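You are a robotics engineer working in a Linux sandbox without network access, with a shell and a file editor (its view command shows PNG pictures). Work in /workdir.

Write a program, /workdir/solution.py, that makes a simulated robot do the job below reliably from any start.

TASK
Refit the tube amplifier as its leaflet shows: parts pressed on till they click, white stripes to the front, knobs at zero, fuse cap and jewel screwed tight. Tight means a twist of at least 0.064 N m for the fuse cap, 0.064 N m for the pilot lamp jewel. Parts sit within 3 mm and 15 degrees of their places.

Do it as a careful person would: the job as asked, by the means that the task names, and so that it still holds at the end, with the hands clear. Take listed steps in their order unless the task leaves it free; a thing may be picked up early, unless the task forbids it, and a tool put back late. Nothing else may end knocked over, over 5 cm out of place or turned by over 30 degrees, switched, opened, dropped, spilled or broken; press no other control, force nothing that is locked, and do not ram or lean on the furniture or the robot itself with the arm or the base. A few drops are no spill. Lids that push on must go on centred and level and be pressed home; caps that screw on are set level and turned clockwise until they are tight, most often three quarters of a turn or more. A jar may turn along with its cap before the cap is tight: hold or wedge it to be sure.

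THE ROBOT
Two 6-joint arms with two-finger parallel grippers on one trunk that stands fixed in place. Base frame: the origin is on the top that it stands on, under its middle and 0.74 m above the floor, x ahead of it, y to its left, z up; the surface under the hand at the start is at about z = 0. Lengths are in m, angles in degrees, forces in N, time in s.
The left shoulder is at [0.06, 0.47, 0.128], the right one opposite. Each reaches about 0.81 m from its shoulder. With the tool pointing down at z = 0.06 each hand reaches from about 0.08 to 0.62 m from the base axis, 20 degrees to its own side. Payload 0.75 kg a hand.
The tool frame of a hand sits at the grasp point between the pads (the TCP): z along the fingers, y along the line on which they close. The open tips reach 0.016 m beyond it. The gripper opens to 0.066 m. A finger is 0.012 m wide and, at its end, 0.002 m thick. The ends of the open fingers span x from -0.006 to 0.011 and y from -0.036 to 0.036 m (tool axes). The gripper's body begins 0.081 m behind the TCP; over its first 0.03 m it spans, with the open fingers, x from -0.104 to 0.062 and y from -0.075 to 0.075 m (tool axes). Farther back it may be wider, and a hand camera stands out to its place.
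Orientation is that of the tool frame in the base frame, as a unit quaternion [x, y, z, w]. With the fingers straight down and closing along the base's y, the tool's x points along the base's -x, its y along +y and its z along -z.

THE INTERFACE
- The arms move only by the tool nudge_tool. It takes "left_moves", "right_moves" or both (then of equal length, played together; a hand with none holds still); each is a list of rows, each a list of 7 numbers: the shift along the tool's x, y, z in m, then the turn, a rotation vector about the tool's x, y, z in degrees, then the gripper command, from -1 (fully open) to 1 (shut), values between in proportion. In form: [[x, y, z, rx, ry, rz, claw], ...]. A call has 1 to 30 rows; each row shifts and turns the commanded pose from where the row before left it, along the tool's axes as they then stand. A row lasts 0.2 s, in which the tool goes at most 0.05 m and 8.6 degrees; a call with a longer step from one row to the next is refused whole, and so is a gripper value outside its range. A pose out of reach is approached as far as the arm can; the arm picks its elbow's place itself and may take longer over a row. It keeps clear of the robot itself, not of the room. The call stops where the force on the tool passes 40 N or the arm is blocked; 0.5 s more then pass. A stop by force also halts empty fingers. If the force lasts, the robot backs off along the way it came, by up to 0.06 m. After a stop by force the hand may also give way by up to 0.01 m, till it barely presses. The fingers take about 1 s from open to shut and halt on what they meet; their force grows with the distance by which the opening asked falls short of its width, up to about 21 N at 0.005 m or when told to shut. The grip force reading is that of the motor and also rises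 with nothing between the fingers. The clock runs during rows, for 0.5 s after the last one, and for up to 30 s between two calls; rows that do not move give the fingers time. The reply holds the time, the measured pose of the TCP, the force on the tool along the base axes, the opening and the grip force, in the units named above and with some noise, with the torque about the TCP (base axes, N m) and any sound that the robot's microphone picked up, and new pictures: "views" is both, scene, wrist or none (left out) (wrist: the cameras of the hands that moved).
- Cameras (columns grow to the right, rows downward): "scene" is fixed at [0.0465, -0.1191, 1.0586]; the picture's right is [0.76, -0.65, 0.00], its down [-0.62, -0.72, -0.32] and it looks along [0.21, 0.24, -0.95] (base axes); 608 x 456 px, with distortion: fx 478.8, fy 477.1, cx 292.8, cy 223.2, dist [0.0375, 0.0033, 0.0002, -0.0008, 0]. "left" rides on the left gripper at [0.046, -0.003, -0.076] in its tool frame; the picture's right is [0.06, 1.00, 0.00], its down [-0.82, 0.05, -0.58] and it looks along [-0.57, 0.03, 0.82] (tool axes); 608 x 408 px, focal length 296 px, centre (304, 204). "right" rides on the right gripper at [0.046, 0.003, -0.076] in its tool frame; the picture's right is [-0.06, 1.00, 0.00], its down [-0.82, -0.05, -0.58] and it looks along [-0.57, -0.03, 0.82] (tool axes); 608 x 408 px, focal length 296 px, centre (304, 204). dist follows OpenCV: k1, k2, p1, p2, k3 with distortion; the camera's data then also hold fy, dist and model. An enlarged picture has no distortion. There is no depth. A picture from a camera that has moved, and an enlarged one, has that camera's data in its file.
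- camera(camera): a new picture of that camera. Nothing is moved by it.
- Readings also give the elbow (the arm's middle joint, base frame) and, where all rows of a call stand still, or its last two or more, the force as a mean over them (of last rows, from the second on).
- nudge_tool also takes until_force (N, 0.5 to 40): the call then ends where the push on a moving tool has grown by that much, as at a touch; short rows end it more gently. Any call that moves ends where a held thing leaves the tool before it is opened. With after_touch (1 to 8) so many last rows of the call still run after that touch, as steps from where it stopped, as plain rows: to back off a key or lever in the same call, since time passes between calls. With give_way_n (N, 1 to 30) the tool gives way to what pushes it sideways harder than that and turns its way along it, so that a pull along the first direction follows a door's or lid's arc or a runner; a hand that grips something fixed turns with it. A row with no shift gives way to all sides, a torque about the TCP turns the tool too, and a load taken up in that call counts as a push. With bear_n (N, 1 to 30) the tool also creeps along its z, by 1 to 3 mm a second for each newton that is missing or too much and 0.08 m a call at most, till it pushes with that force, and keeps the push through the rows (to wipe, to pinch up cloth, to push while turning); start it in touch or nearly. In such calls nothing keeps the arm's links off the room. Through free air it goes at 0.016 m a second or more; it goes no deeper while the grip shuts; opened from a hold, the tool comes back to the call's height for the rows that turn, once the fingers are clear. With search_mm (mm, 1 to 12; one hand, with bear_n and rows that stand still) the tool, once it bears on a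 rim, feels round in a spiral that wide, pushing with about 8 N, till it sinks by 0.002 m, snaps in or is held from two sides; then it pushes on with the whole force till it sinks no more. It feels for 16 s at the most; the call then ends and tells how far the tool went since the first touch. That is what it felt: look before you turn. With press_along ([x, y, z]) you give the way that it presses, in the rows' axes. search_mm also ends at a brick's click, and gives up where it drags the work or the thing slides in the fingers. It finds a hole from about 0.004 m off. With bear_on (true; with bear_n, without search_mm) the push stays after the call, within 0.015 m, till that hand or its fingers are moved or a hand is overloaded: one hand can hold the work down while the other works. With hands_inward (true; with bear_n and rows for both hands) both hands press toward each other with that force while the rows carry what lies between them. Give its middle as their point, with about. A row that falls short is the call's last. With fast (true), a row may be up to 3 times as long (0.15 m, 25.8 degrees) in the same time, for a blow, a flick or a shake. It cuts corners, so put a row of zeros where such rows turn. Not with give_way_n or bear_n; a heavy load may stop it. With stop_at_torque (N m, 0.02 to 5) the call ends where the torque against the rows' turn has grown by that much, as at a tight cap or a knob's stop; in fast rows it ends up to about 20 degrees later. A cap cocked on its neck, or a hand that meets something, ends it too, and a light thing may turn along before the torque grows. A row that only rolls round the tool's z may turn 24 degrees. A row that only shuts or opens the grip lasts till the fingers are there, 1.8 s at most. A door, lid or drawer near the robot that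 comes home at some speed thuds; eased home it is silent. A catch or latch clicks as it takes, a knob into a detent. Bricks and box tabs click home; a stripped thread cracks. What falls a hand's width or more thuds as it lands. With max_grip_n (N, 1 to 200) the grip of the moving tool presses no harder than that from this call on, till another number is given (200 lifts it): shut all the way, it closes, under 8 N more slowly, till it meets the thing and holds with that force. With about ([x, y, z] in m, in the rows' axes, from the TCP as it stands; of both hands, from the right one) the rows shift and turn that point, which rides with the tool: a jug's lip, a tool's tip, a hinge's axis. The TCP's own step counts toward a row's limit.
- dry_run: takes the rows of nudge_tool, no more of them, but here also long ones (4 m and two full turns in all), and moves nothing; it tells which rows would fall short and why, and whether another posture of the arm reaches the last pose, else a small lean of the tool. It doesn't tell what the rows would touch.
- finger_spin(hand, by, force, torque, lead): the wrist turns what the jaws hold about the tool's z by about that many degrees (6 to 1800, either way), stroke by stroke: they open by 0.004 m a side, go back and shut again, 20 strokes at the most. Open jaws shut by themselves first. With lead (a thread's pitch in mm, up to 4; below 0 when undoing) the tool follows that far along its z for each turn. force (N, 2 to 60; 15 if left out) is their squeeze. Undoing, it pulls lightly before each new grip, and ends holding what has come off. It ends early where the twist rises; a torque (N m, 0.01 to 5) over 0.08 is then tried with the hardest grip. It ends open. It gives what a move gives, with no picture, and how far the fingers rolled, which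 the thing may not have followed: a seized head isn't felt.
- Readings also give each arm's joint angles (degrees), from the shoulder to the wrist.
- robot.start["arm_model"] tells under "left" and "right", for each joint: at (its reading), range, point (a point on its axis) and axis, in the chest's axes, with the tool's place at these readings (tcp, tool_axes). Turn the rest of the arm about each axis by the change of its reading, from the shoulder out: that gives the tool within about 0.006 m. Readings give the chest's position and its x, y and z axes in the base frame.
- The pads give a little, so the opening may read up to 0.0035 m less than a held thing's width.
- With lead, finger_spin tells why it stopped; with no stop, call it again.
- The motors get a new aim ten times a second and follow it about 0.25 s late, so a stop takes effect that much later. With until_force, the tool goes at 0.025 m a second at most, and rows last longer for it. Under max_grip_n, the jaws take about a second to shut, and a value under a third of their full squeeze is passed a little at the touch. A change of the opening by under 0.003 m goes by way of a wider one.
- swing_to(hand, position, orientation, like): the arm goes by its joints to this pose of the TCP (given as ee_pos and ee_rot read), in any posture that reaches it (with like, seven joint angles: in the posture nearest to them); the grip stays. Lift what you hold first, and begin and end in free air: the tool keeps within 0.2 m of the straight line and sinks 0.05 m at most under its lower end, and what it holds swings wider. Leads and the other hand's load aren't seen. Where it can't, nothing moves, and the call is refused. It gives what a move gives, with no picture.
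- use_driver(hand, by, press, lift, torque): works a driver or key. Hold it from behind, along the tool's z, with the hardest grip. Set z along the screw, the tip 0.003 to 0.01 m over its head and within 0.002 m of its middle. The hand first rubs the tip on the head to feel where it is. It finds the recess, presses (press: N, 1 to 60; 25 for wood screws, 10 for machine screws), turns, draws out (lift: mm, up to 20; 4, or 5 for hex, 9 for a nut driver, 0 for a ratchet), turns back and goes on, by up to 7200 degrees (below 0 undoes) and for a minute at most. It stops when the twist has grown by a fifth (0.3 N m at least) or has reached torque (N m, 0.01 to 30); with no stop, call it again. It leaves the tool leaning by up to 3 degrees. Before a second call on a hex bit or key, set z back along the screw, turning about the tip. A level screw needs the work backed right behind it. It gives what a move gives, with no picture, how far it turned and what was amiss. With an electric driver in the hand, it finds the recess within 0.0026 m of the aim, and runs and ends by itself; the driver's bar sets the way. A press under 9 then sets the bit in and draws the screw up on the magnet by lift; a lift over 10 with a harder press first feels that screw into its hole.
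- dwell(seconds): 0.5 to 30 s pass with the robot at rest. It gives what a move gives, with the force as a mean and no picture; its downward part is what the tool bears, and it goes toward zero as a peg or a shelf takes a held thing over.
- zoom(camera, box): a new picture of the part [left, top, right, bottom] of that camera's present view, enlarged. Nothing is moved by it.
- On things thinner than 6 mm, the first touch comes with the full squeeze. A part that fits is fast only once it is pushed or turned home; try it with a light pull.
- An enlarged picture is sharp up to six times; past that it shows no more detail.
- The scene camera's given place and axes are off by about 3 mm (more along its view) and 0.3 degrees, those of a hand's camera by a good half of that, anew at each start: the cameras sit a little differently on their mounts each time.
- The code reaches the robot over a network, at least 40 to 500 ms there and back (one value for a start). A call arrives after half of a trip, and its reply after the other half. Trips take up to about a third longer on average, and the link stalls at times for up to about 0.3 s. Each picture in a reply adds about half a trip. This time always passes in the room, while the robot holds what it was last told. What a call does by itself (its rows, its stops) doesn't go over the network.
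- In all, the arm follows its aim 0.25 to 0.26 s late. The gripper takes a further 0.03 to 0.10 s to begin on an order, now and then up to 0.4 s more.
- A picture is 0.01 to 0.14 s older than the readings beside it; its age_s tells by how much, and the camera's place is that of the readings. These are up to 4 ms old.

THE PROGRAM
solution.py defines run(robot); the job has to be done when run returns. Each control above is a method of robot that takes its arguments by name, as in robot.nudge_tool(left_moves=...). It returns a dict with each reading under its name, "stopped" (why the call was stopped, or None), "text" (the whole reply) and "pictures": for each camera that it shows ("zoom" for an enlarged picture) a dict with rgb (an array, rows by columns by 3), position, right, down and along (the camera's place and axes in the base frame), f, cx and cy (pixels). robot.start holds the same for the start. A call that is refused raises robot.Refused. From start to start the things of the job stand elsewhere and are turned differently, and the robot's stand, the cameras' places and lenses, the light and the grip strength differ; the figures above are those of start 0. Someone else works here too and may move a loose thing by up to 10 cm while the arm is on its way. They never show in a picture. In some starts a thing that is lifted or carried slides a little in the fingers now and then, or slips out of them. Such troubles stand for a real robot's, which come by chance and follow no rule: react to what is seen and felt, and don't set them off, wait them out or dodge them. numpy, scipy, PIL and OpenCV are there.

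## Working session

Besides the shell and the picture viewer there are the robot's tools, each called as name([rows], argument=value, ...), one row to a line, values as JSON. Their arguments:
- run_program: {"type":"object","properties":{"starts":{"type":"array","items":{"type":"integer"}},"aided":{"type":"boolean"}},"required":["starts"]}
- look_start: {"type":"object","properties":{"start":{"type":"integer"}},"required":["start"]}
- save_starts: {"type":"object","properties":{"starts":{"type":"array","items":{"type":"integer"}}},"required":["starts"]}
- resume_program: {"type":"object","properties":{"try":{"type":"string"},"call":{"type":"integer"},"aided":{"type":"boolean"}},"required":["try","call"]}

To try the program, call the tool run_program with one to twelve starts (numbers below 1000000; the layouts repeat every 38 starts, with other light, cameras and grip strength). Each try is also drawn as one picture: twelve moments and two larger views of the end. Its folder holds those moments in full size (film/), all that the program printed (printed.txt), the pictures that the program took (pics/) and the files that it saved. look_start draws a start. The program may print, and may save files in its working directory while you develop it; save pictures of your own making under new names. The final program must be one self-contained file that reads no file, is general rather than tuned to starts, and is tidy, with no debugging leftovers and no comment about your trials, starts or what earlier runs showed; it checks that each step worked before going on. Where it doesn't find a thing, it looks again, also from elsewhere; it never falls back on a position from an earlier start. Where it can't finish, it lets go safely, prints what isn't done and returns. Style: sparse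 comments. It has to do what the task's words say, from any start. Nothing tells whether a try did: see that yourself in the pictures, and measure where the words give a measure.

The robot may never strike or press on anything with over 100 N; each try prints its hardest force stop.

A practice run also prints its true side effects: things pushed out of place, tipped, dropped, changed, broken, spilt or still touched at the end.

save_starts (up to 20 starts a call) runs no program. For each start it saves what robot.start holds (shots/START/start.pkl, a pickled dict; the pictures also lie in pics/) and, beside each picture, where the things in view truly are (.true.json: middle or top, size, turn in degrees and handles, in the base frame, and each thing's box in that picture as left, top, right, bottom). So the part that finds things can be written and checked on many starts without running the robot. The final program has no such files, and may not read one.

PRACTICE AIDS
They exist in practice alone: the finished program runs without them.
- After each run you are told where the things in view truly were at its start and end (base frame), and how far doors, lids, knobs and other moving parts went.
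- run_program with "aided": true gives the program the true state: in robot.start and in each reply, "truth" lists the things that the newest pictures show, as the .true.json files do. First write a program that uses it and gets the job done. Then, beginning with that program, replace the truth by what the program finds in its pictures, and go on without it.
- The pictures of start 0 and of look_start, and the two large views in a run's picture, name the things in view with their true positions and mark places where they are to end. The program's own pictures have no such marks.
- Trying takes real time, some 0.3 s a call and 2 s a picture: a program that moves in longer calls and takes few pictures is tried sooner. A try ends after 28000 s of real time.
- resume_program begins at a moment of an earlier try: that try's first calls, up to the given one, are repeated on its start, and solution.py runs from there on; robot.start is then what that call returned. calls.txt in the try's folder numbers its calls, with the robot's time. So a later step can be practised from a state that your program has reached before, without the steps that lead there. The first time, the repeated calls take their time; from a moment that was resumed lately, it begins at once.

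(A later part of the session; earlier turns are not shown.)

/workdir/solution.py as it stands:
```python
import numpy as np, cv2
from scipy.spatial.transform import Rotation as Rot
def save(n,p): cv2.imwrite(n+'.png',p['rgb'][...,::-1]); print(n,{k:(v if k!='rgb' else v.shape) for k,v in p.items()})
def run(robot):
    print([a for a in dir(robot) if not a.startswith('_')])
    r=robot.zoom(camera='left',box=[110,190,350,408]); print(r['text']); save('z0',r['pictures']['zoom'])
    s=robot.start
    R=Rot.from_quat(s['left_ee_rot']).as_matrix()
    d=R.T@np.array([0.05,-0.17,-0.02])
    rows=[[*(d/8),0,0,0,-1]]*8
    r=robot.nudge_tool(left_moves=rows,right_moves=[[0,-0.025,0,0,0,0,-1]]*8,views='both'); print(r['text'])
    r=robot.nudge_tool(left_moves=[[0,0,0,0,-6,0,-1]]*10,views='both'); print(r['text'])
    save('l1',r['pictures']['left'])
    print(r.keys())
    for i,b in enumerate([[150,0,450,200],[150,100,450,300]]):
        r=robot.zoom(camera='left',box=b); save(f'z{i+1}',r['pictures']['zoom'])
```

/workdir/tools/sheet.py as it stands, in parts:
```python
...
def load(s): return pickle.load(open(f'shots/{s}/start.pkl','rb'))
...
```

```bash
cd /workdir; ls -R runs/004_start0; cat runs/004_start0/calls.txt; head -50 runs/004_start0/printed.txt
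```

```text
runs/004_start0:
calls.txt
film
film.png
l1.png
pics
printed.txt
solution.py
z0.png
z1.png
z2.png

runs/004_start0/film:
00_0s.png
01_0s.png
02_2s.png
03_2s.png
04_2s.png
05_2s.png
06_5s.png
07_5s.png
08_5s.png
09_5s.png
10_5s.png
11_5s.png

runs/004_start0/pics:
000_left.json
000_left.png
000_right.json
000_right.png
000_scene.json
000_scene.png
001_zoom.json
001_zoom.png
002_left.json
002_left.png
002_right.json
002_right.png
002_scene.json
002_scene.png
003_left.json
003_left.png
003_scene.json
003_scene.png
004_zoom.json
004_zoom.png
005_zoom.json
005_zoom.png
1 0.1 s zoom
2 2.3 s nudge_tool
3 4.9 s nudge_tool
4 5.0 s zoom
5 5.1 s zoom
['Refused', 'start']
1.87 times; it has an f, cx and cy of its own
z0 {'position': array([0.2404, 0.3016, 0.4357]), 'right': array([-0.0563,  0.9984,  0.007 ]), 'down': array([0.822 , 0.0424, 0.5679]), 'along': array([ 0.5667,  0.0378, -0.8231]), 'f': 554.0, 'cx': 442.5, 'cy': 26.2, 'age_s': 0.053, 'rgb': (408, 608, 3)}
t: 2.3
left_ee_pos: [0.3378, 0.1322, 0.3382]
left_ee_rot: [0.003, 1.0, -0.003, 0.001]
left_wrist_force: [-2.1, 4.1, -4.4]
left_torque: [-0.34, -0.28, 0.03]
left_width: 0.0659
left_gripper_force: 0.0
left_joint angles: [50.5, 26.8, 0.0, 28.9, 0.2, 124.1, 50.2]
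left_elbow: [0.1801, 0.3248, 0.3691]
right_ee_pos: [0.288, -0.2371, 0.2766]
right_ee_rot: [-0.002, 1.0, -0.007, -0.011]
right_wrist_force: [2.0, 2.2, 1.9]
right_torque: [-0.03, 0.04, 0.01]
right_width: 0.0659
right_gripper_force: 0.1
right_joint angles: [45.4, -4.8, 0.0, 86.3, 0.3, 99.9, 45.3]
right_elbow: [0.084, -0.4459, 0.432]
left joints allow a turn about the tool's z of: [220.0, -120.0]
right joints allow a turn about the tool's z of: [130.0, -220.0]
chest position: [-0.0001, 0.0, 0.128]
chest axes: [[1.0, 0.0, 0.0], [0.0, 1.0, 0.0], [0.0, 0.0, 1.0]]
t: 4.9
left_ee_pos: [0.3359, 0.1307, 0.3332]
left_ee_rot: [0.004, 0.871, 0.01, 0.492]
left_wrist_force: [0.8, -2.7, 0.6]
left_torque: [0.01, 0.01, 0.05]
left_width: 0.0659
left_gripper_force: 0.0
left_joint angles: [72.9, -0.4, 0.0, 88.9, -57.5, 76.9, 78.6]
left_elbow: [0.0771, 0.415, 0.428]
right_ee_pos: [0.2877, -0.2374, 0.2761]
right_ee_rot: [-0.002, 1.0, -0.007, -0.011]
right_wrist_force: [1.5, 1.7, 3.0]
right_torque: [-0.03, 0.05, -0.03]
right_width: 0.0659
right_gripper_force: 0.1
right_joint angles: [45.4, -4.9, 0.0, 86.5, 0.3, 99.9, 45.2]
right_elbow: [0.084, -0.4459, 0.432]
left joints allow a turn about the tool's z of: [250.0, -90.0]
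chest position: [-0.0001, 0.0, 0.128]
chest axes: [[1.0, 0.0, 0.0], [0.0, 1.0, 0.0], [0.0, 0.0, 1.0]]
l1 {'position': array([0.2468, 0.1278, 0.3329]), 'right': array([-0.0309,  0.9992, -0.0284]), 'down': array([-0.0719,  0.0261,  0.9971]), 'along': array([0.997 , 0.0329, 0.0711]), 'f': 296.0, 'cx': 304.0, 'cy': 204.0, 'age_s': 0.05, 'rgb': (408, 608, 3)}
dict_keys(['stopped', 'text', 't', 'left_ee_pos', 'left_ee_rot', 'left_wrist_force', 'left_torque', 'left_width', 'left_gripper_force', 'left_joint angles', 'left_elbow', 'right_ee_pos', 'right_ee_rot', 'right_wrist_force', 'right_torque', 'right_width', 'right_gripper_force', 'right_joint angles', 'right_elbow', "left joints allow a turn about the tool's z of", 'chest position', 'chest axes', 'truth', 'pictures'])
z1 {'position': array([0.2469, 0.1282, 0.333 ]), 'right': array([-0.0309,  0.9992, -0.027 ]), 'down': array([-0.0763,  0.0245,  0.9968]), 'along': array([0.9966, 0.0328, 0.0755]), 'f': 600.0, 'cx': 312.1, 'cy': 413.4, 'age_s': 0.038, 'rgb': (408, 608, 3)}
z2 {'position': array([0.247 , 0.1283, 0.333 ]), 'right': array([-0.0309,  0.9992, -0.0266]), 'down': array([-0.0772,  0.0241,  0.9968]), 'along': array([0.9966, 0.0328, 0.0764]), 'f': 600.0, 'cx': 312.1, 'cy': 212.1, 'age_s': 0.028, 'rgb': (408, 608, 3)}
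```

View /workdir/runs/004_start0/film.png

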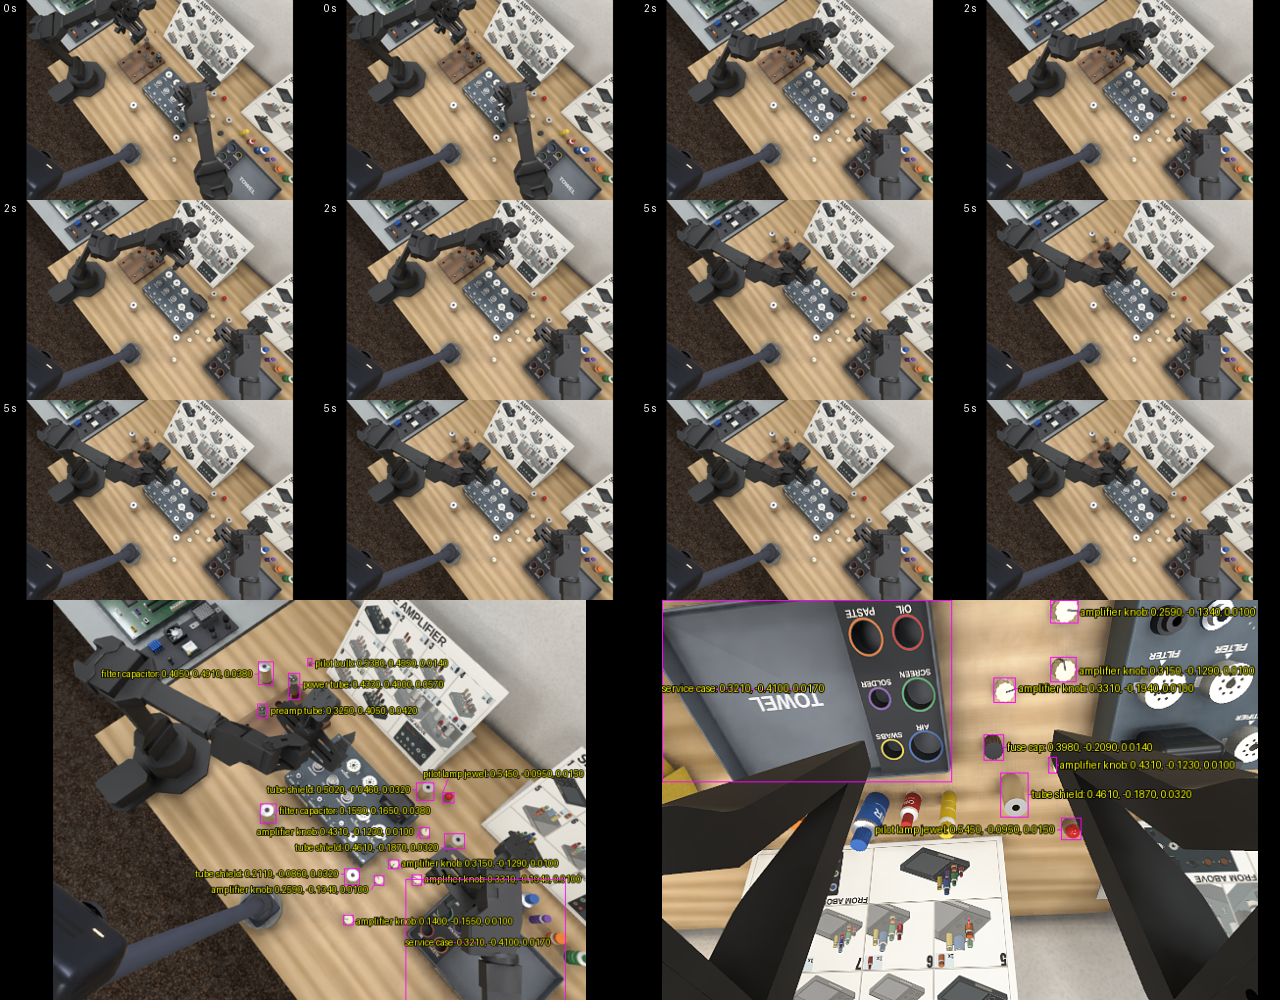

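```bash
cd /workdir; python3 -c "
import cv2,numpy as np
ims=[cv2.imread(f'runs/004_start0/{n}.png')[::-1,::-1] for n in ['z0','l1','z1','z2']]
cv2.imwrite('tmp/a.png',np.vstack([np.hstack(ims[:2]),np.hstack(ims[2:])]))"
```

```text
(no output)
```

View /workdir/tmp/a.png

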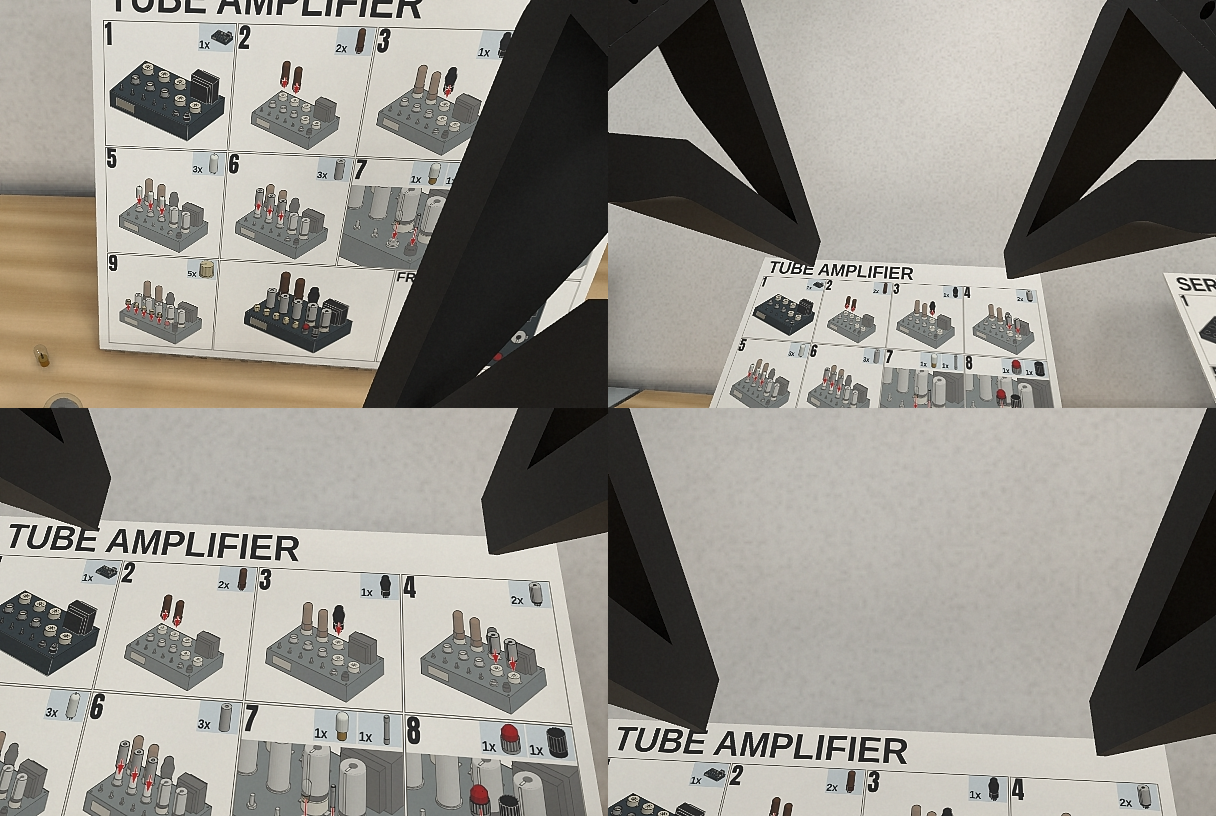

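```bash
cd /workdir; cat > tools/base.py <<'E'
import numpy as np, cv2, json, pickle
from scipy.spatial.transform import Rotation as Rot
np.set_printoptions(precision=4,suppress=True,linewidth=200)
DOWN=np.diag([-1.,1,-1])
def Rz(a): return Rot.from_euler('z',a,degrees=True).as_matrix()
def Ry(a): return Rot.from_euler('y',a,degrees=True).as_matrix()
def Rx(a): return Rot.from_euler('x',a,degrees=True).as_matrix()
def save(n,p): cv2.imwrite(n+'.png',p['rgb'][...,::-1])
class Arm:
    def __init__(s,robot,side):
        s.robot=robot; s.side=side; s.read(robot.start); s.cp=s.p.copy(); s.cR=s.R.copy(); s.claw=-1
    def read(s,r):
        s.r=r; s.p=np.array(r[s.side+'_ee_pos']); s.R=Rot.from_quat(r[s.side+'_ee_rot']).as_matrix()
        s.F=np.array(r[s.side+'_wrist_force']); s.w=r[s.side+'_width']; s.q=np.array(r[s.side+'_joint angles'])
    def rows(s,p,R,step=0.03,astep=8):
        rv=Rot.from_matrix(s.cR.T@R).as_rotvec(degrees=True)
        n=max(1,int(np.ceil(max(np.linalg.norm(p-s.cp)/step,np.linalg.norm(rv)/astep))))
        out=[];Rc=s.cR.copy();d=(p-s.cp)/n
        for i in range(n):
            out.append([*map(float,Rc.T@d),*map(float,rv/n),s.claw]); Rc=Rc@Rot.from_rotvec(rv/n,degrees=True).as_matrix()
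        return out
    def go(s,p,R=None,step=0.03,**kw):
        p=np.array(p,float); R=s.cR if R is None else R
        rows=s.rows(p,R,step)
        for i in range(0,len(rows),30):
            r=s.robot.nudge_tool(**{s.side+'_moves':rows[i:i+30]},**kw)
        s.cp=p;s.cR=R;s.read(r)
        s.show()
        return r
    def show(s,tag=''):
        print(tag,s.side,'t',s.r['t'],'cmd',s.cp,'err mm',(s.p-s.cp)*1000,'rot',Rot.from_matrix(s.R@s.cR.T).as_rotvec(degrees=True).round(1),'F',s.F,'w',s.w,'q',s.q,s.r['stopped'])
def proj(p,X):
    d=np.asarray(X,float)-p['position']
    z=d@p['along']
    return np.stack([p['cx']+p['f']*(d@p['right'])/z,p['cy']+p['f']*(d@p['down'])/z],-1)
def zoomat(robot,cam,pic,X,k,name):
    u,v=proj(pic,X); H,W=pic['rgb'].shape[:2]; w,h=W/k/2,H/k/2
    u=np.clip(u,w,W-w);v=np.clip(v,h,H-h)
    r=robot.zoom(camera=cam,box=[int(u-w),int(v-h),int(u+w),int(v+h)])
    save(name,r['pictures']['zoom']); return r['pictures']['zoom']
E
cat > tmp/e.py <<'E'
def run(robot):
    L=Arm(robot,'left');Rr=Arm(robot,'right')
    import os; print(os.getcwd(), os.path.exists('/workdir/tools/base.py'))
    Rr.go([0.29,-0.3,0.25],DOWN)
    r=L.go([0.40,0.14,0.25],DOWN,views='both')
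    for k in r['truth']: print(k)
    pic=r['pictures']['left']; save('a0',pic)
    for i,b in enumerate([[200,140,400,274],[200,270,400,404]]):
        r=robot.zoom(camera='left',box=b); save(f'z{i}',r['pictures']['zoom'])
    r=L.go([0.42,0.14,0.30],Ry(-20)@DOWN,views='both'); save('a1',r['pictures']['left'])
    k=0
    for y in (0,70,140):
        for x in (140,250,360):
            r=robot.zoom(camera='left',box=[x,y,x+120,y+80]); save(f'l{k}',r['pictures']['zoom']);k+=1
    r=L.go([0.25,0.1,0.17],DOWN,views='both'); save('a2',r['pictures']['left'])
    k=0
    for y in (0,70,140):
        for x in (140,250,360):
            r=robot.zoom(camera='left',box=[x,y,x+120,y+80]); save(f'c{k}',r['pictures']['zoom']);k+=1
    r=L.go([0.28,0.35,0.17],DOWN,views='both'); save('a3',r['pictures']['left'])
    k=0
    for y in (0,70,140):
        for x in (190,300):
            r=robot.zoom(camera='left',box=[x,y,x+120,y+80]); save(f'r{k}',r['pictures']['zoom']);k+=1
E
cat tools/base.py tmp/e.py > solution.py
```

```text
(no output)
```

run_program(starts=[0], aided=true)

```text
start 0: the program ran to its end; ended at 13 s after 31 calls; force stops 0; side effects: none; picture: runs/005_start0/film.png
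truly, at the start (base frame, m): cartridge fuse middle [0.267, 0.302, 0.02], turned 87.0 degrees; power tube middle [0.433, 0.4, 0.057], turned -73.0 degrees; power tube middle [0.375, 0.297, 0.057], turned -128.0 degrees; rectifier tube middle [0.429, 0.294, 0.052], turned -43.0 degrees; filter capacitor middle [0.155, 0.165, 0.038], turned -108.0 degrees; filter capacitor middle [0.405, 0.491, 0.038], turned 41.0 degrees; preamp tube middle [0.377, 0.35, 0.042], turned -93.0 degrees; tube shield middle [0.211, -0.086, 0.032], turned 23.0 degrees; preamp tube middle [0.325, 0.405, 0.042], turned -53.0 degrees; tube shield middle [0.461, -0.187, 0.032], turned -125.0 degrees; preamp tube middle [0.321, 0.299, 0.042], turned -13.0 degrees; tube shield middle [0.502, -0.046, 0.032], turned 40.0 degrees; amplifier knob middle [0.259, -0.134, 0.01], turned -146.0 degrees; amplifier knob middle [0.14, -0.155, 0.01], turned -95.0 degrees; amplifier knob middle [0.315, -0.129, 0.01], turned -30.0 degrees; amplifier knob middle [0.331, -0.194, 0.01], turned -122.0 degrees
truly, at the end (base frame, m): cartridge fuse middle [0.267, 0.302, 0.02], turned 87.0 degrees; power tube middle [0.433, 0.4, 0.057], turned -73.0 degrees; power tube middle [0.375, 0.297, 0.057], turned -128.0 degrees; rectifier tube middle [0.429, 0.294, 0.052], turned -43.0 degrees; filter capacitor middle [0.155, 0.165, 0.038], turned -108.0 degrees; filter capacitor middle [0.405, 0.491, 0.038], turned 41.0 degrees; preamp tube middle [0.377, 0.35, 0.042], turned -93.0 degrees; tube shield middle [0.211, -0.086, 0.032], turned 23.0 degrees; preamp tube middle [0.325, 0.405, 0.042], turned -53.0 degrees; tube shield middle [0.461, -0.187, 0.032], turned -125.0 degrees; preamp tube middle [0.321, 0.299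, 0.042], turned -13.0 degrees; tube shield middle [0.502, -0.046, 0.032], turned 40.0 degrees; amplifier knob middle [0.259, -0.134, 0.01], turned -146.0 degrees; amplifier knob middle [0.14, -0.155, 0.01], turned -95.0 degrees; amplifier knob middle [0.315, -0.129, 0.01], turned -30.0 degrees; amplifier knob middle [0.331, -0.194, 0.01], turned -122.0 degrees
, 'foot_top_z': [0.006, 0.107]}
{'name': 'rectifier tube', 'centre': [0.429, 0.294, 0.052], 'size': [0.038, 0.038, 0.092], 'yaw': -43.0, 'tilt': 0, 'foot_top_z': [0.006, 0.098]}
{'name': 'filter capacitor', 'centre': [0.155, 0.165, 0.038], 'size': [0.035, 0.035, 0.076], 'yaw': -108.0, 'tilt': 0, 'foot_top_z': [0.0, 0.076]}
{'name': 'filter capacitor', 'centre': [0.405, 0.491, 0.038], 'size': [0.035, 0.035, 0.076], 'yaw': 41.0, 'tilt': 0, 'foot_top_z': [0.0, 0.076]}
{'name': 'preamp tube', 'centre': [0.377, 0.35, 0.042], 'size': [0.022, 0.022, 0.057], 'yaw': -93.0, 'tilt': 0, 'foot_top_z': [0.013, 0.07]}
{'name': 'tube shield', 'centre': [0.211, -0.086, 0.032], 'size': [0.029, 0.028, 0.063], 'yaw': 23.0, 'tilt': 0, 'foot_top_z': [0.0, 0.063]}
{'name': 'preamp tube', 'centre': [0.325, 0.405, 0.042], 'size': [0.022, 0.022, 0.057], 'yaw': -53.0, 'tilt': 0, 'foot_top_z': [0.013, 0.07]}
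{'name': 'tube shield', 'centre': [0.461, -0.187, 0.032], 'size': [0.029, 0.028, 0.063], 'yaw': -125.0, 'tilt': 0, 'foot_top_z': [0.0, 0.063]}
{'name': 'preamp tube', 'centre': [0.321, 0.299, 0.042], 'size': [0.022, 0.022, 0.057], 'yaw': -13.0, 'tilt': 0, 'foot_top_z': [0.013, 0.07]}
{'name': 'tube shield', 'centre': [0.502, -0.046, 0.032], 'size': [0.029, 0.028, 0.063], 'yaw': 40.0, 'tilt': 0, 'foot_top_z': [0.0, 0.063]}
{'name': 'amplifier knob', 'centre': [0.259, -0.134, 0.01], 'size': [0.021, 0.021, 0.019], 'yaw': -146.0, 'tilt': 0, 'foot_top_z': [0.0, 0.019]}
{'name': 'amplifier knob', 'centre': [0.14, -0.155, 0.01], 'size': [0.021, 0.021, 0.019], 'yaw': -95.0, 'tilt': 0, 'foot_top_z': [0.0, 0.019]}
{'name': 'amplifier knob', 'centre': [0.315, -0.129, 0.01], 'size': [0.021, 0.021, 0.019], 'yaw': -30.0, 'tilt': 0, 'foot_top_z': [0.0, 0.019]}
{'name': 'amplifier knob', 'centre': [0.331, -0.194, 0.01], 'size': [0.021, 0.021, 0.019], 'yaw': -122.0, 'tilt': 0, 'foot_top_z': [0.0, 0.019]}
{'name': 'amplifier knob', 'centre': [0.431, -0.123, 0.01], 'size': [0.021, 0.021, 0.019], 'yaw': 166.0, 'tilt': 0, 'foot_top_z': [0.0, 0.019]}
 left t 6.0 cmd [0.42 0.14 0.3 ] err mm [ 1.1 -3.3 -9.2] rot [ 0.6  1.2 -0.2] F [ 4.2 -4.3  2.1] w 0.0659 q [ 48.5  20.9   0.   51.2 -14.4  95.5  45.2] None
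 left t 9.0 cmd [0.25 0.1  0.17] err mm [ 2.3 -1.3 -7. ] rot [ 1.1  0.  -0.3] F [ 1.3 -3.8  0.6] w 0.0659 q [62.8 12.9  0.  85.7 -0.5 82.5 62.6] None
 left t 12.3 cmd [0.28 0.35 0.17] err mm [ 0.5 -2.2 -1.8] rot [0. 0. 0.] F [ 0.8 -1.3  0.1] w 0.0659 q [ 29.  -18.9   0.  121.1   0.   77.9  29. ] None
```

```bash
cd /workdir; head -8 runs/005_start0/printed.txt | cut -c1-300; cat > tools/grid.py <<'E'
import cv2,numpy as np,sys
# grid.py out cols flip scale files...
out,cols,flip,sc=sys.argv[1],int(sys.argv[2]),int(sys.argv[3]),float(sys.argv[4])
ims=[cv2.imread(f) for f in sys.argv[5:]]
H=max(i.shape[0] for i in ims);W=max(i.shape[1] for i in ims)
o=[]
for f,i in zip(sys.argv[5:],ims):
    if flip: i=i[::-1,::-1]
    c=np.zeros((H,W,3),np.uint8);c[:i.shape[0],:i.shape[1]]=i
    if sc!=1: c=cv2.resize(c,None,fx=sc,fy=sc,interpolation=cv2.INTER_AREA if sc<1 else cv2.INTER_CUBIC)
    cv2.putText(c,f.split('/')[-1][:-4],(3,14),0,0.5,(0,255,255),1);o.append(c)
while len(o)%cols:o.append(np.zeros_like(o[0]))
cv2.imwrite(out,np.vstack([np.hstack(o[i:i+cols]) for i in range(0,len(o),cols)]))
E
d=runs/005_start0; python3 tools/grid.py tmp/a.png 3 1 1 $d/a{0,1,2,3}.png $d/z{0,1}.png;  python3 tools/grid.py tmp/b.png 3 1 1 $d/l{8,7,6,5,4,3,2,1,0}.png; python3 tools/grid.py tmp/c.png 3 1 1 $d/c{8,7,6,5,4,3,2,1,0}.png; python3 tools/grid.py tmp/d.png 2 1 1 $d/r{5,4,3,2,1,0}.png
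```

```text
/workdir/runs/005_start0 True
 right t 2.4 cmd [ 0.29 -0.3   0.25] err mm [ 0.3  1.  -0.2] rot [0.1 0.3 0.1] F [2.3 0.4 1.5] w 0.0659 q [ 36.3 -13.5   0.  100.5   0.4  93.2  36.3] None
 left t 4.6 cmd [0.4  0.14 0.25] err mm [-0.9 -0.8 -1.1] rot [ 0.2  0.5 -0.2] F [-3.1  3.5 -2.5] w 0.0659 q [ 44.3  26.1   0.   49.    0.1 105.4  44. ] None
{'name': 'power tube', 'centre': [0.433, 0.4, 0.057], 'size': [0.032, 0.032, 0.101], 'yaw': -73.0, 'tilt': 0, 'foot_top_z': [0.006, 0.107]}
{'name': 'power tube', 'centre': [0.375, 0.297, 0.057], 'size': [0.032, 0.032, 0.101], 'yaw': -128.0, 'tilt': 0, 'foot_top_z': [0.006, 0.107]}
{'name': 'rectifier tube', 'centre': [0.429, 0.294, 0.052], 'size': [0.038, 0.038, 0.092], 'yaw': -43.0, 'tilt': 0, 'foot_top_z': [0.006, 0.098]}
{'name': 'filter capacitor', 'centre': [0.155, 0.165, 0.038], 'size': [0.035, 0.035, 0.076], 'yaw': -108.0, 'tilt': 0, 'foot_top_z': [0.0, 0.076]}
{'name': 'filter capacitor', 'centre': [0.405, 0.491, 0.038], 'size': [0.035, 0.035, 0.076], 'yaw': 41.0, 'tilt': 0, 'foot_top_z': [0.0, 0.076]}
```

View /workdir/tmp/a.png

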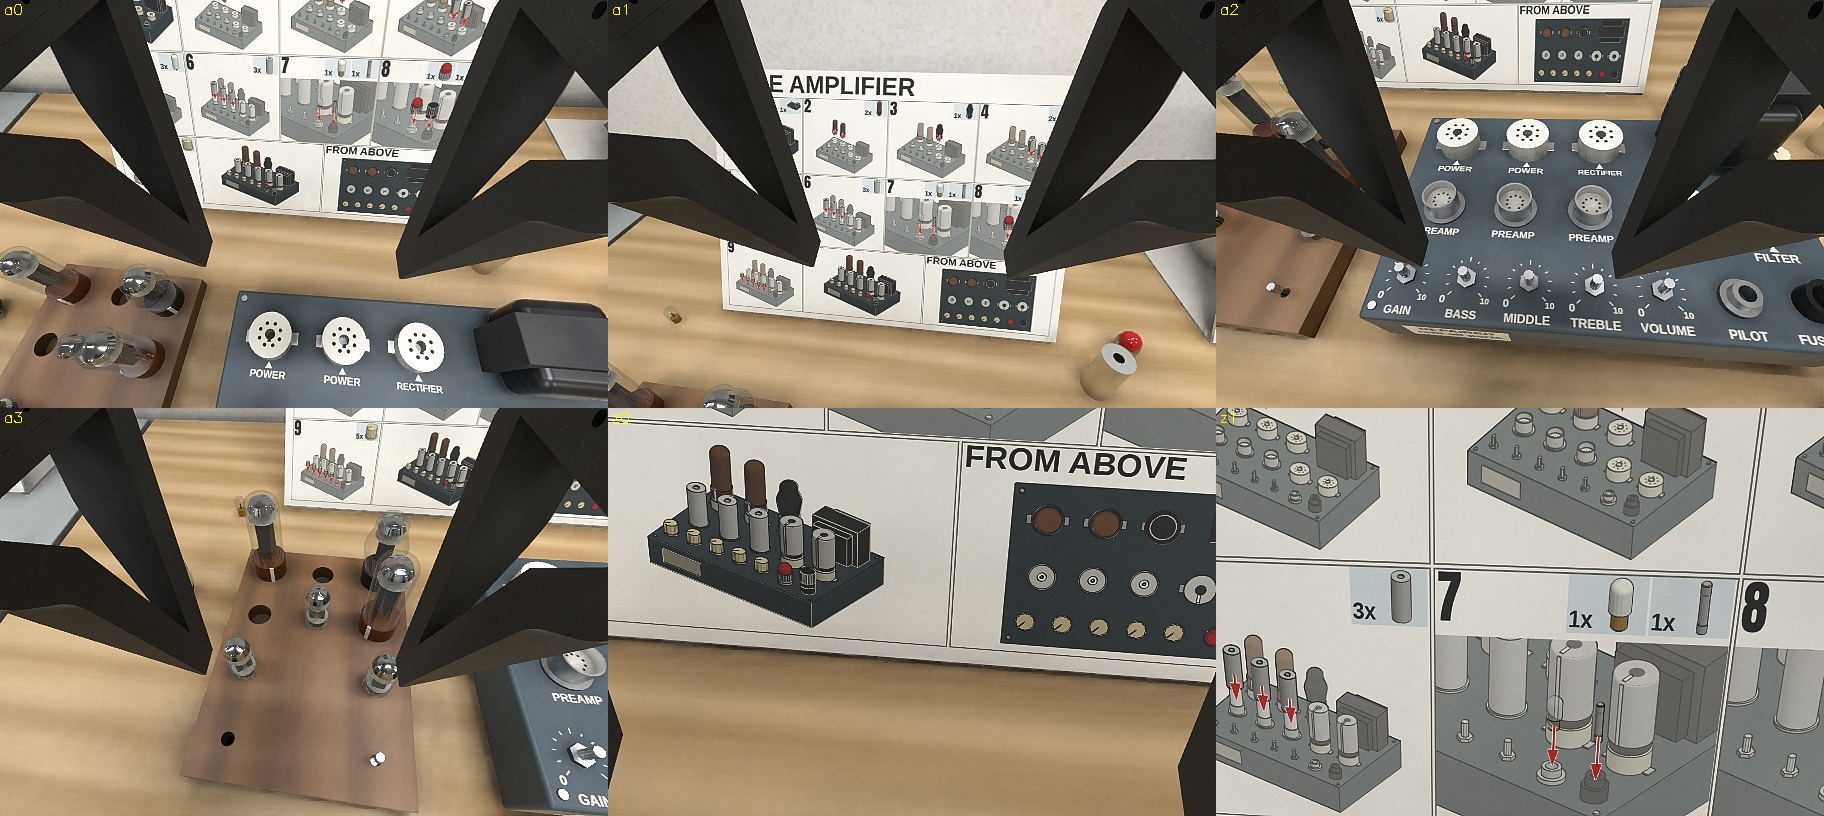

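View /workdir/tmp/c.png

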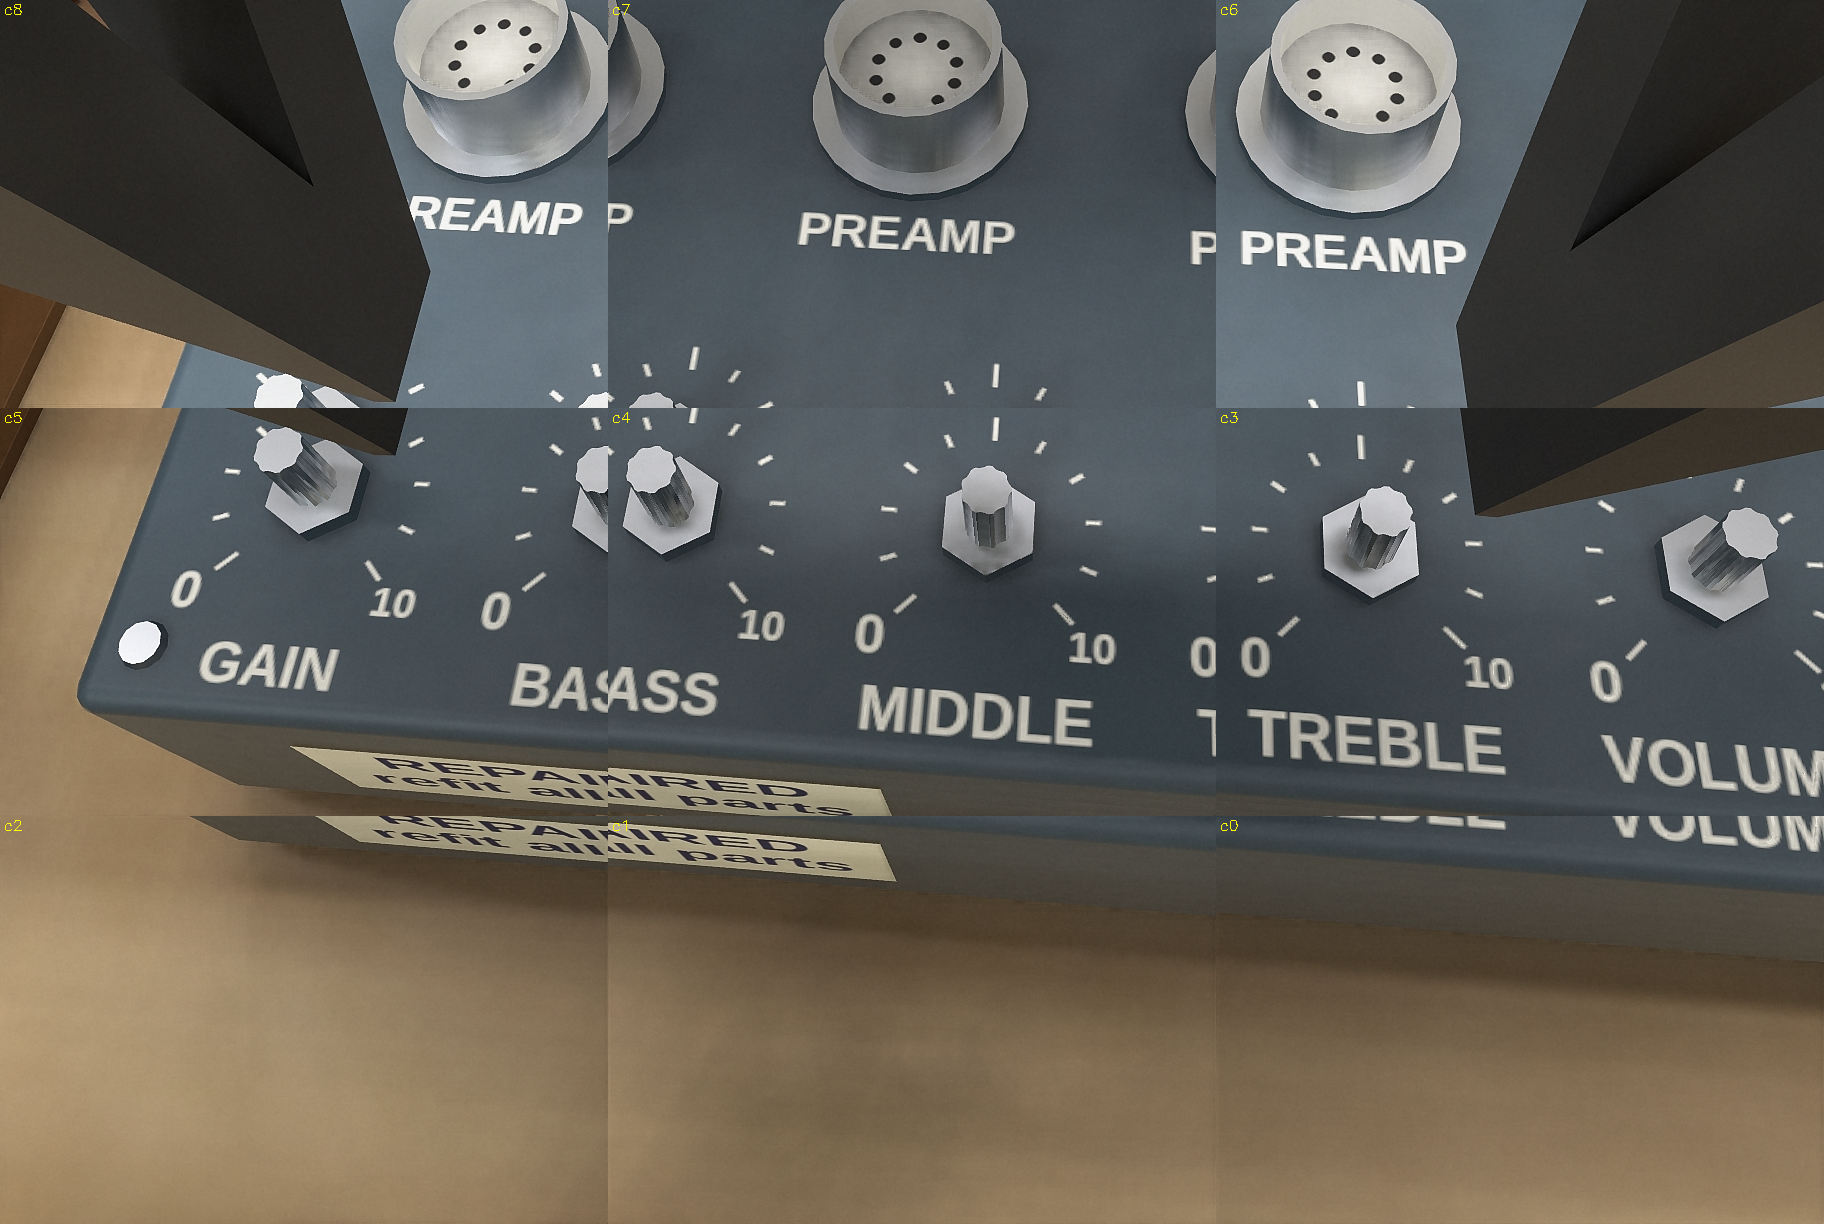

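View /workdir/tmp/d.png

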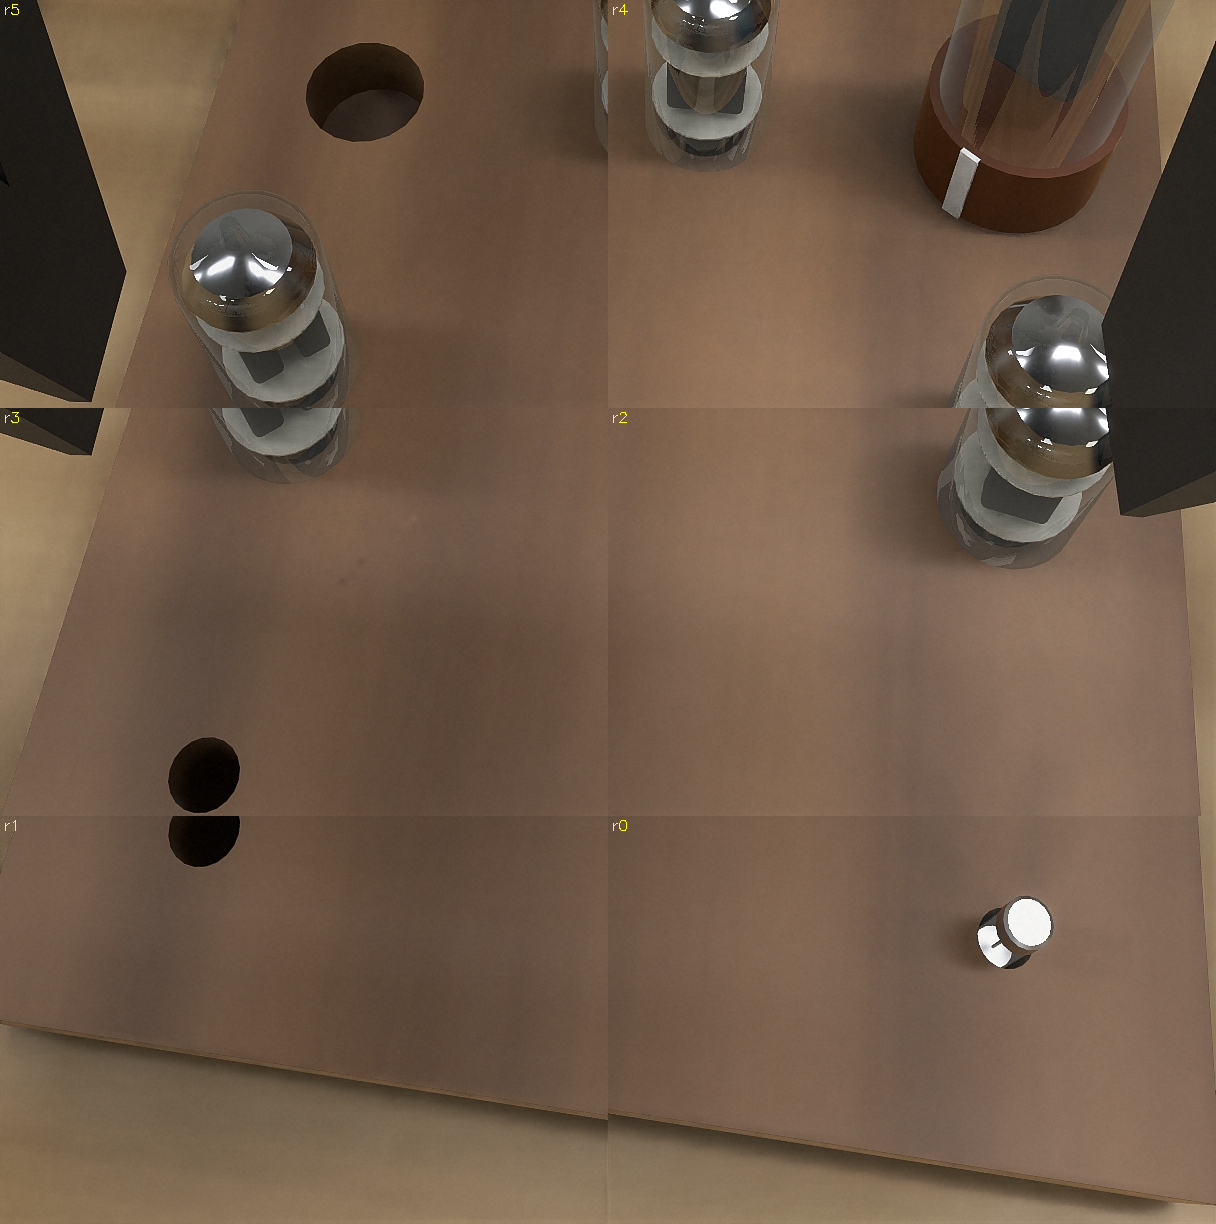

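View /workdir/tmp/b.png

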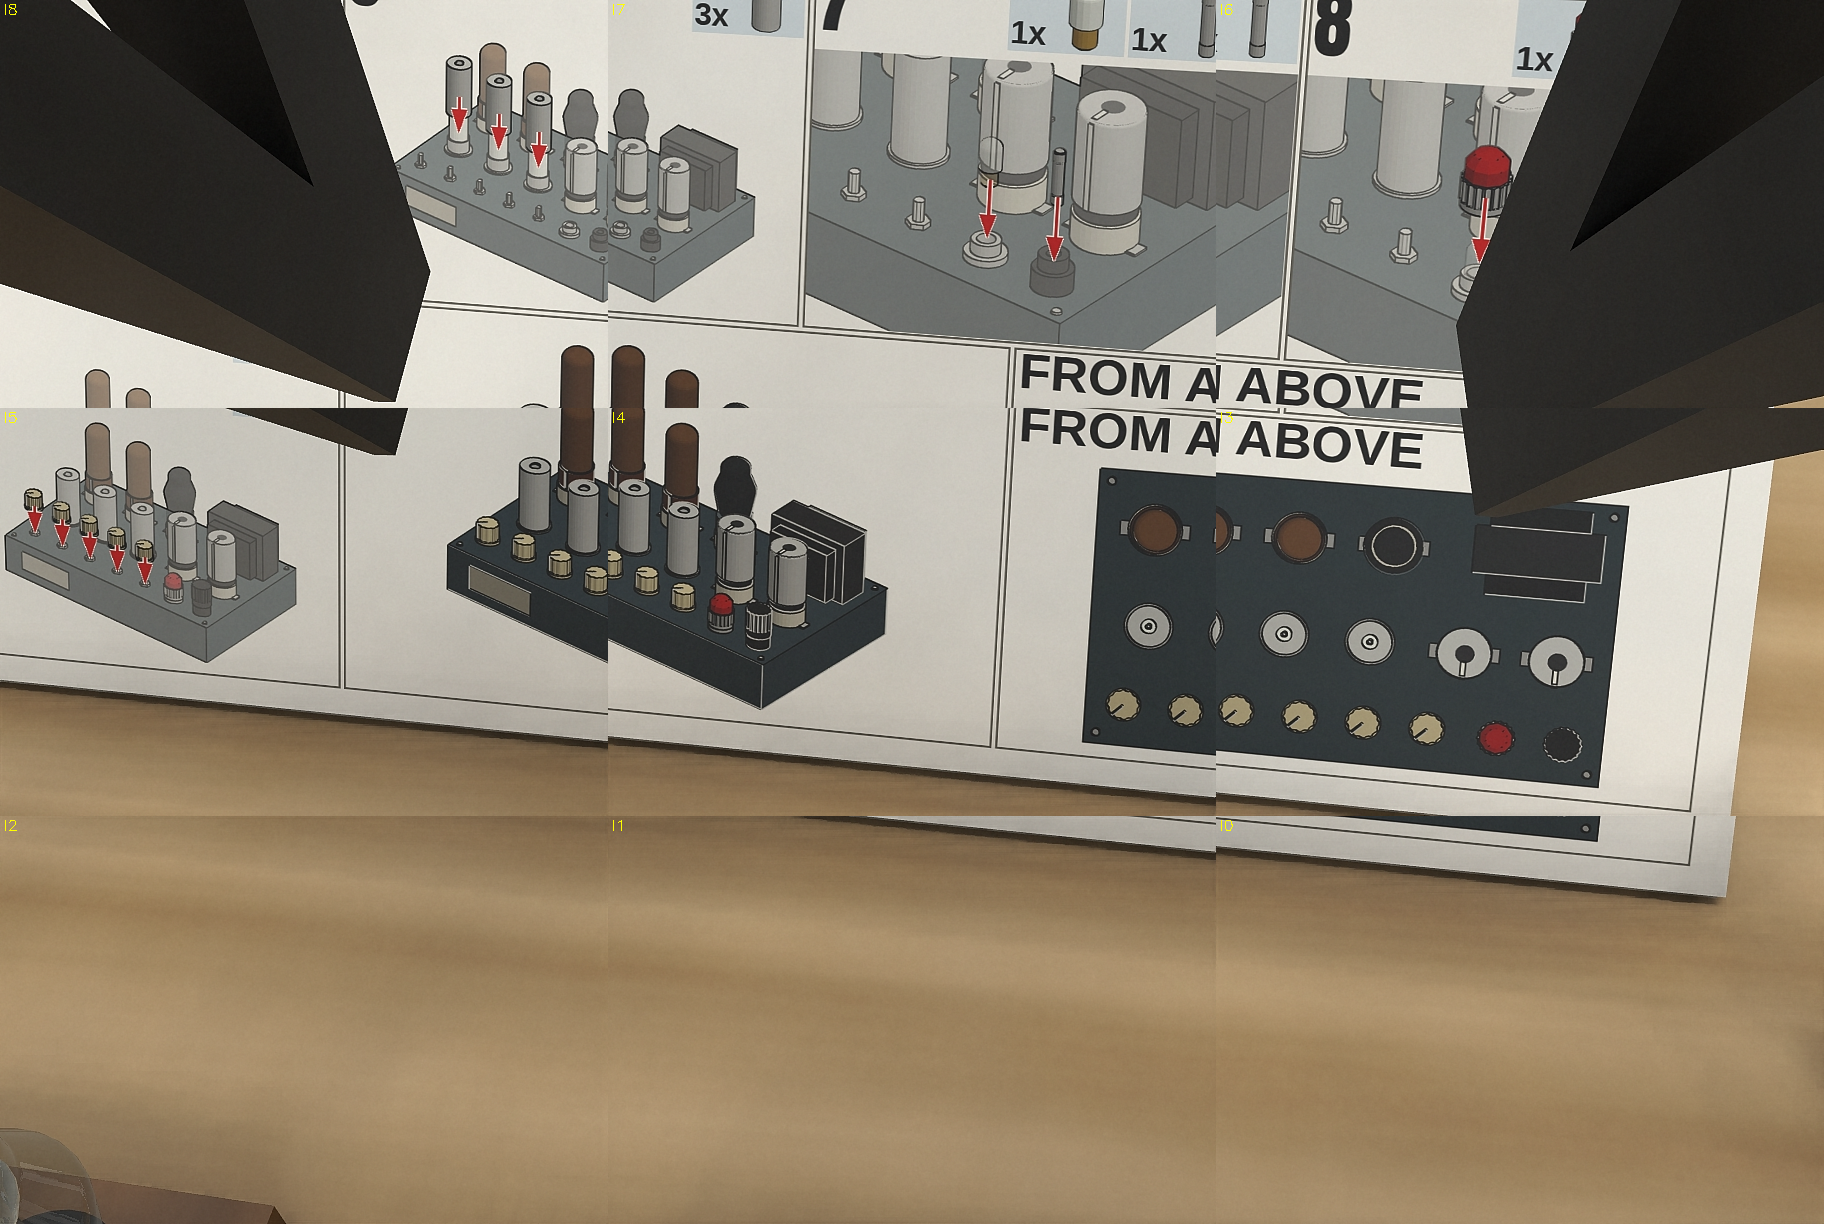

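```bash
cd /workdir; cat > tools/stats.py <<'E'
import json,numpy as np,collections,cv2
allp=collections.defaultdict(list)
for s in range(38):
    seen={}
    for c in ['scene','left','right']:
        for t in json.load(open(f'shots/{s}/pics/000_{c}.true.json'))['things']:
            seen[(t['name'],tuple(t['centre']))]=t
    for t in seen.values(): allp[t['name']].append((s,t))
for n,l in allp.items():
    c=np.array([t['centre'] for s,t in l]); print(n,len(l),c.min(0),c.max(0),l[0][1]['size'],l[0][1]['foot_top_z'],set(t['tilt'] for s,t in l),[k for k in l[0][1] if k not in('name','centre','size','yaw','tilt','foot_top_z','box')])
im=np.full((800,1300,3),255,np.uint8)
cols={'cartridge fuse':(0,0,0),'power tube':(0,0,200),'rectifier tube':(0,120,255),'filter capacitor':(255,0,0),'preamp tube':(200,0,200),'tube shield':(0,160,0),'amplifier knob':(200,200,0)}
for n,l in allp.items():
    for s,t in l:
        x,y,_=t['centre']; cv2.circle(im,(int(700-y*1000),int(750-x*1000)),4,cols.get(n,(128,128,128)),-1)
for y in np.arange(-.5,.71,.1): cv2.line(im,(int(700-y*1000),0),(int(700-y*1000),800),(220,220,220)); cv2.putText(im,'%.1f'%y,(int(700-y*1000),790),0,.5,0)
for x in np.arange(0,.71,.1): cv2.line(im,(0,int(750-x*1000)),(1300,int(750-x*1000)),(220,220,220)); cv2.putText(im,'%.1f'%x,(0,int(750-x*1000)),0,.5,0)
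cv2.imwrite('tmp/a.png',im)
E
python3 tools/stats.py
```

```text
cartridge fuse 28 [0.229 0.166 0.02 ] [0.33  0.302 0.02 ] [0.006, 0.006, 0.032] [0.004, 0.036] {0} []
power tube 76 [0.291 0.164 0.057] [0.493 0.414 0.057] [0.032, 0.032, 0.101] [0.006, 0.107] {0} []
rectifier tube 38 [0.343 0.163 0.052] [0.492 0.311 0.052] [0.038, 0.038, 0.092] [0.006, 0.098] {0} []
filter capacitor 76 [ 0.084 -0.056  0.017] [0.625 0.494 0.044] [0.035, 0.035, 0.076] [0.0, 0.076] {0, 90} []
preamp tube 114 [0.238 0.165 0.042] [0.436 0.405 0.042] [0.022, 0.022, 0.057] [0.013, 0.07] {0} []
tube shield 112 [ 0.09  -0.307  0.032] [0.648 0.179 0.032] [0.029, 0.028, 0.063] [0.0, 0.063] {0} []
amplifier knob 163 [ 0.136 -0.313  0.01 ] [ 0.501 -0.004  0.01 ] [0.021, 0.021, 0.019] [0.0, 0.019] {0} []
pilot bulb 1 [0.176 0.004 0.014] [0.176 0.004 0.014] [0.012, 0.012, 0.028] [0.0, 0.028] {0} []
```

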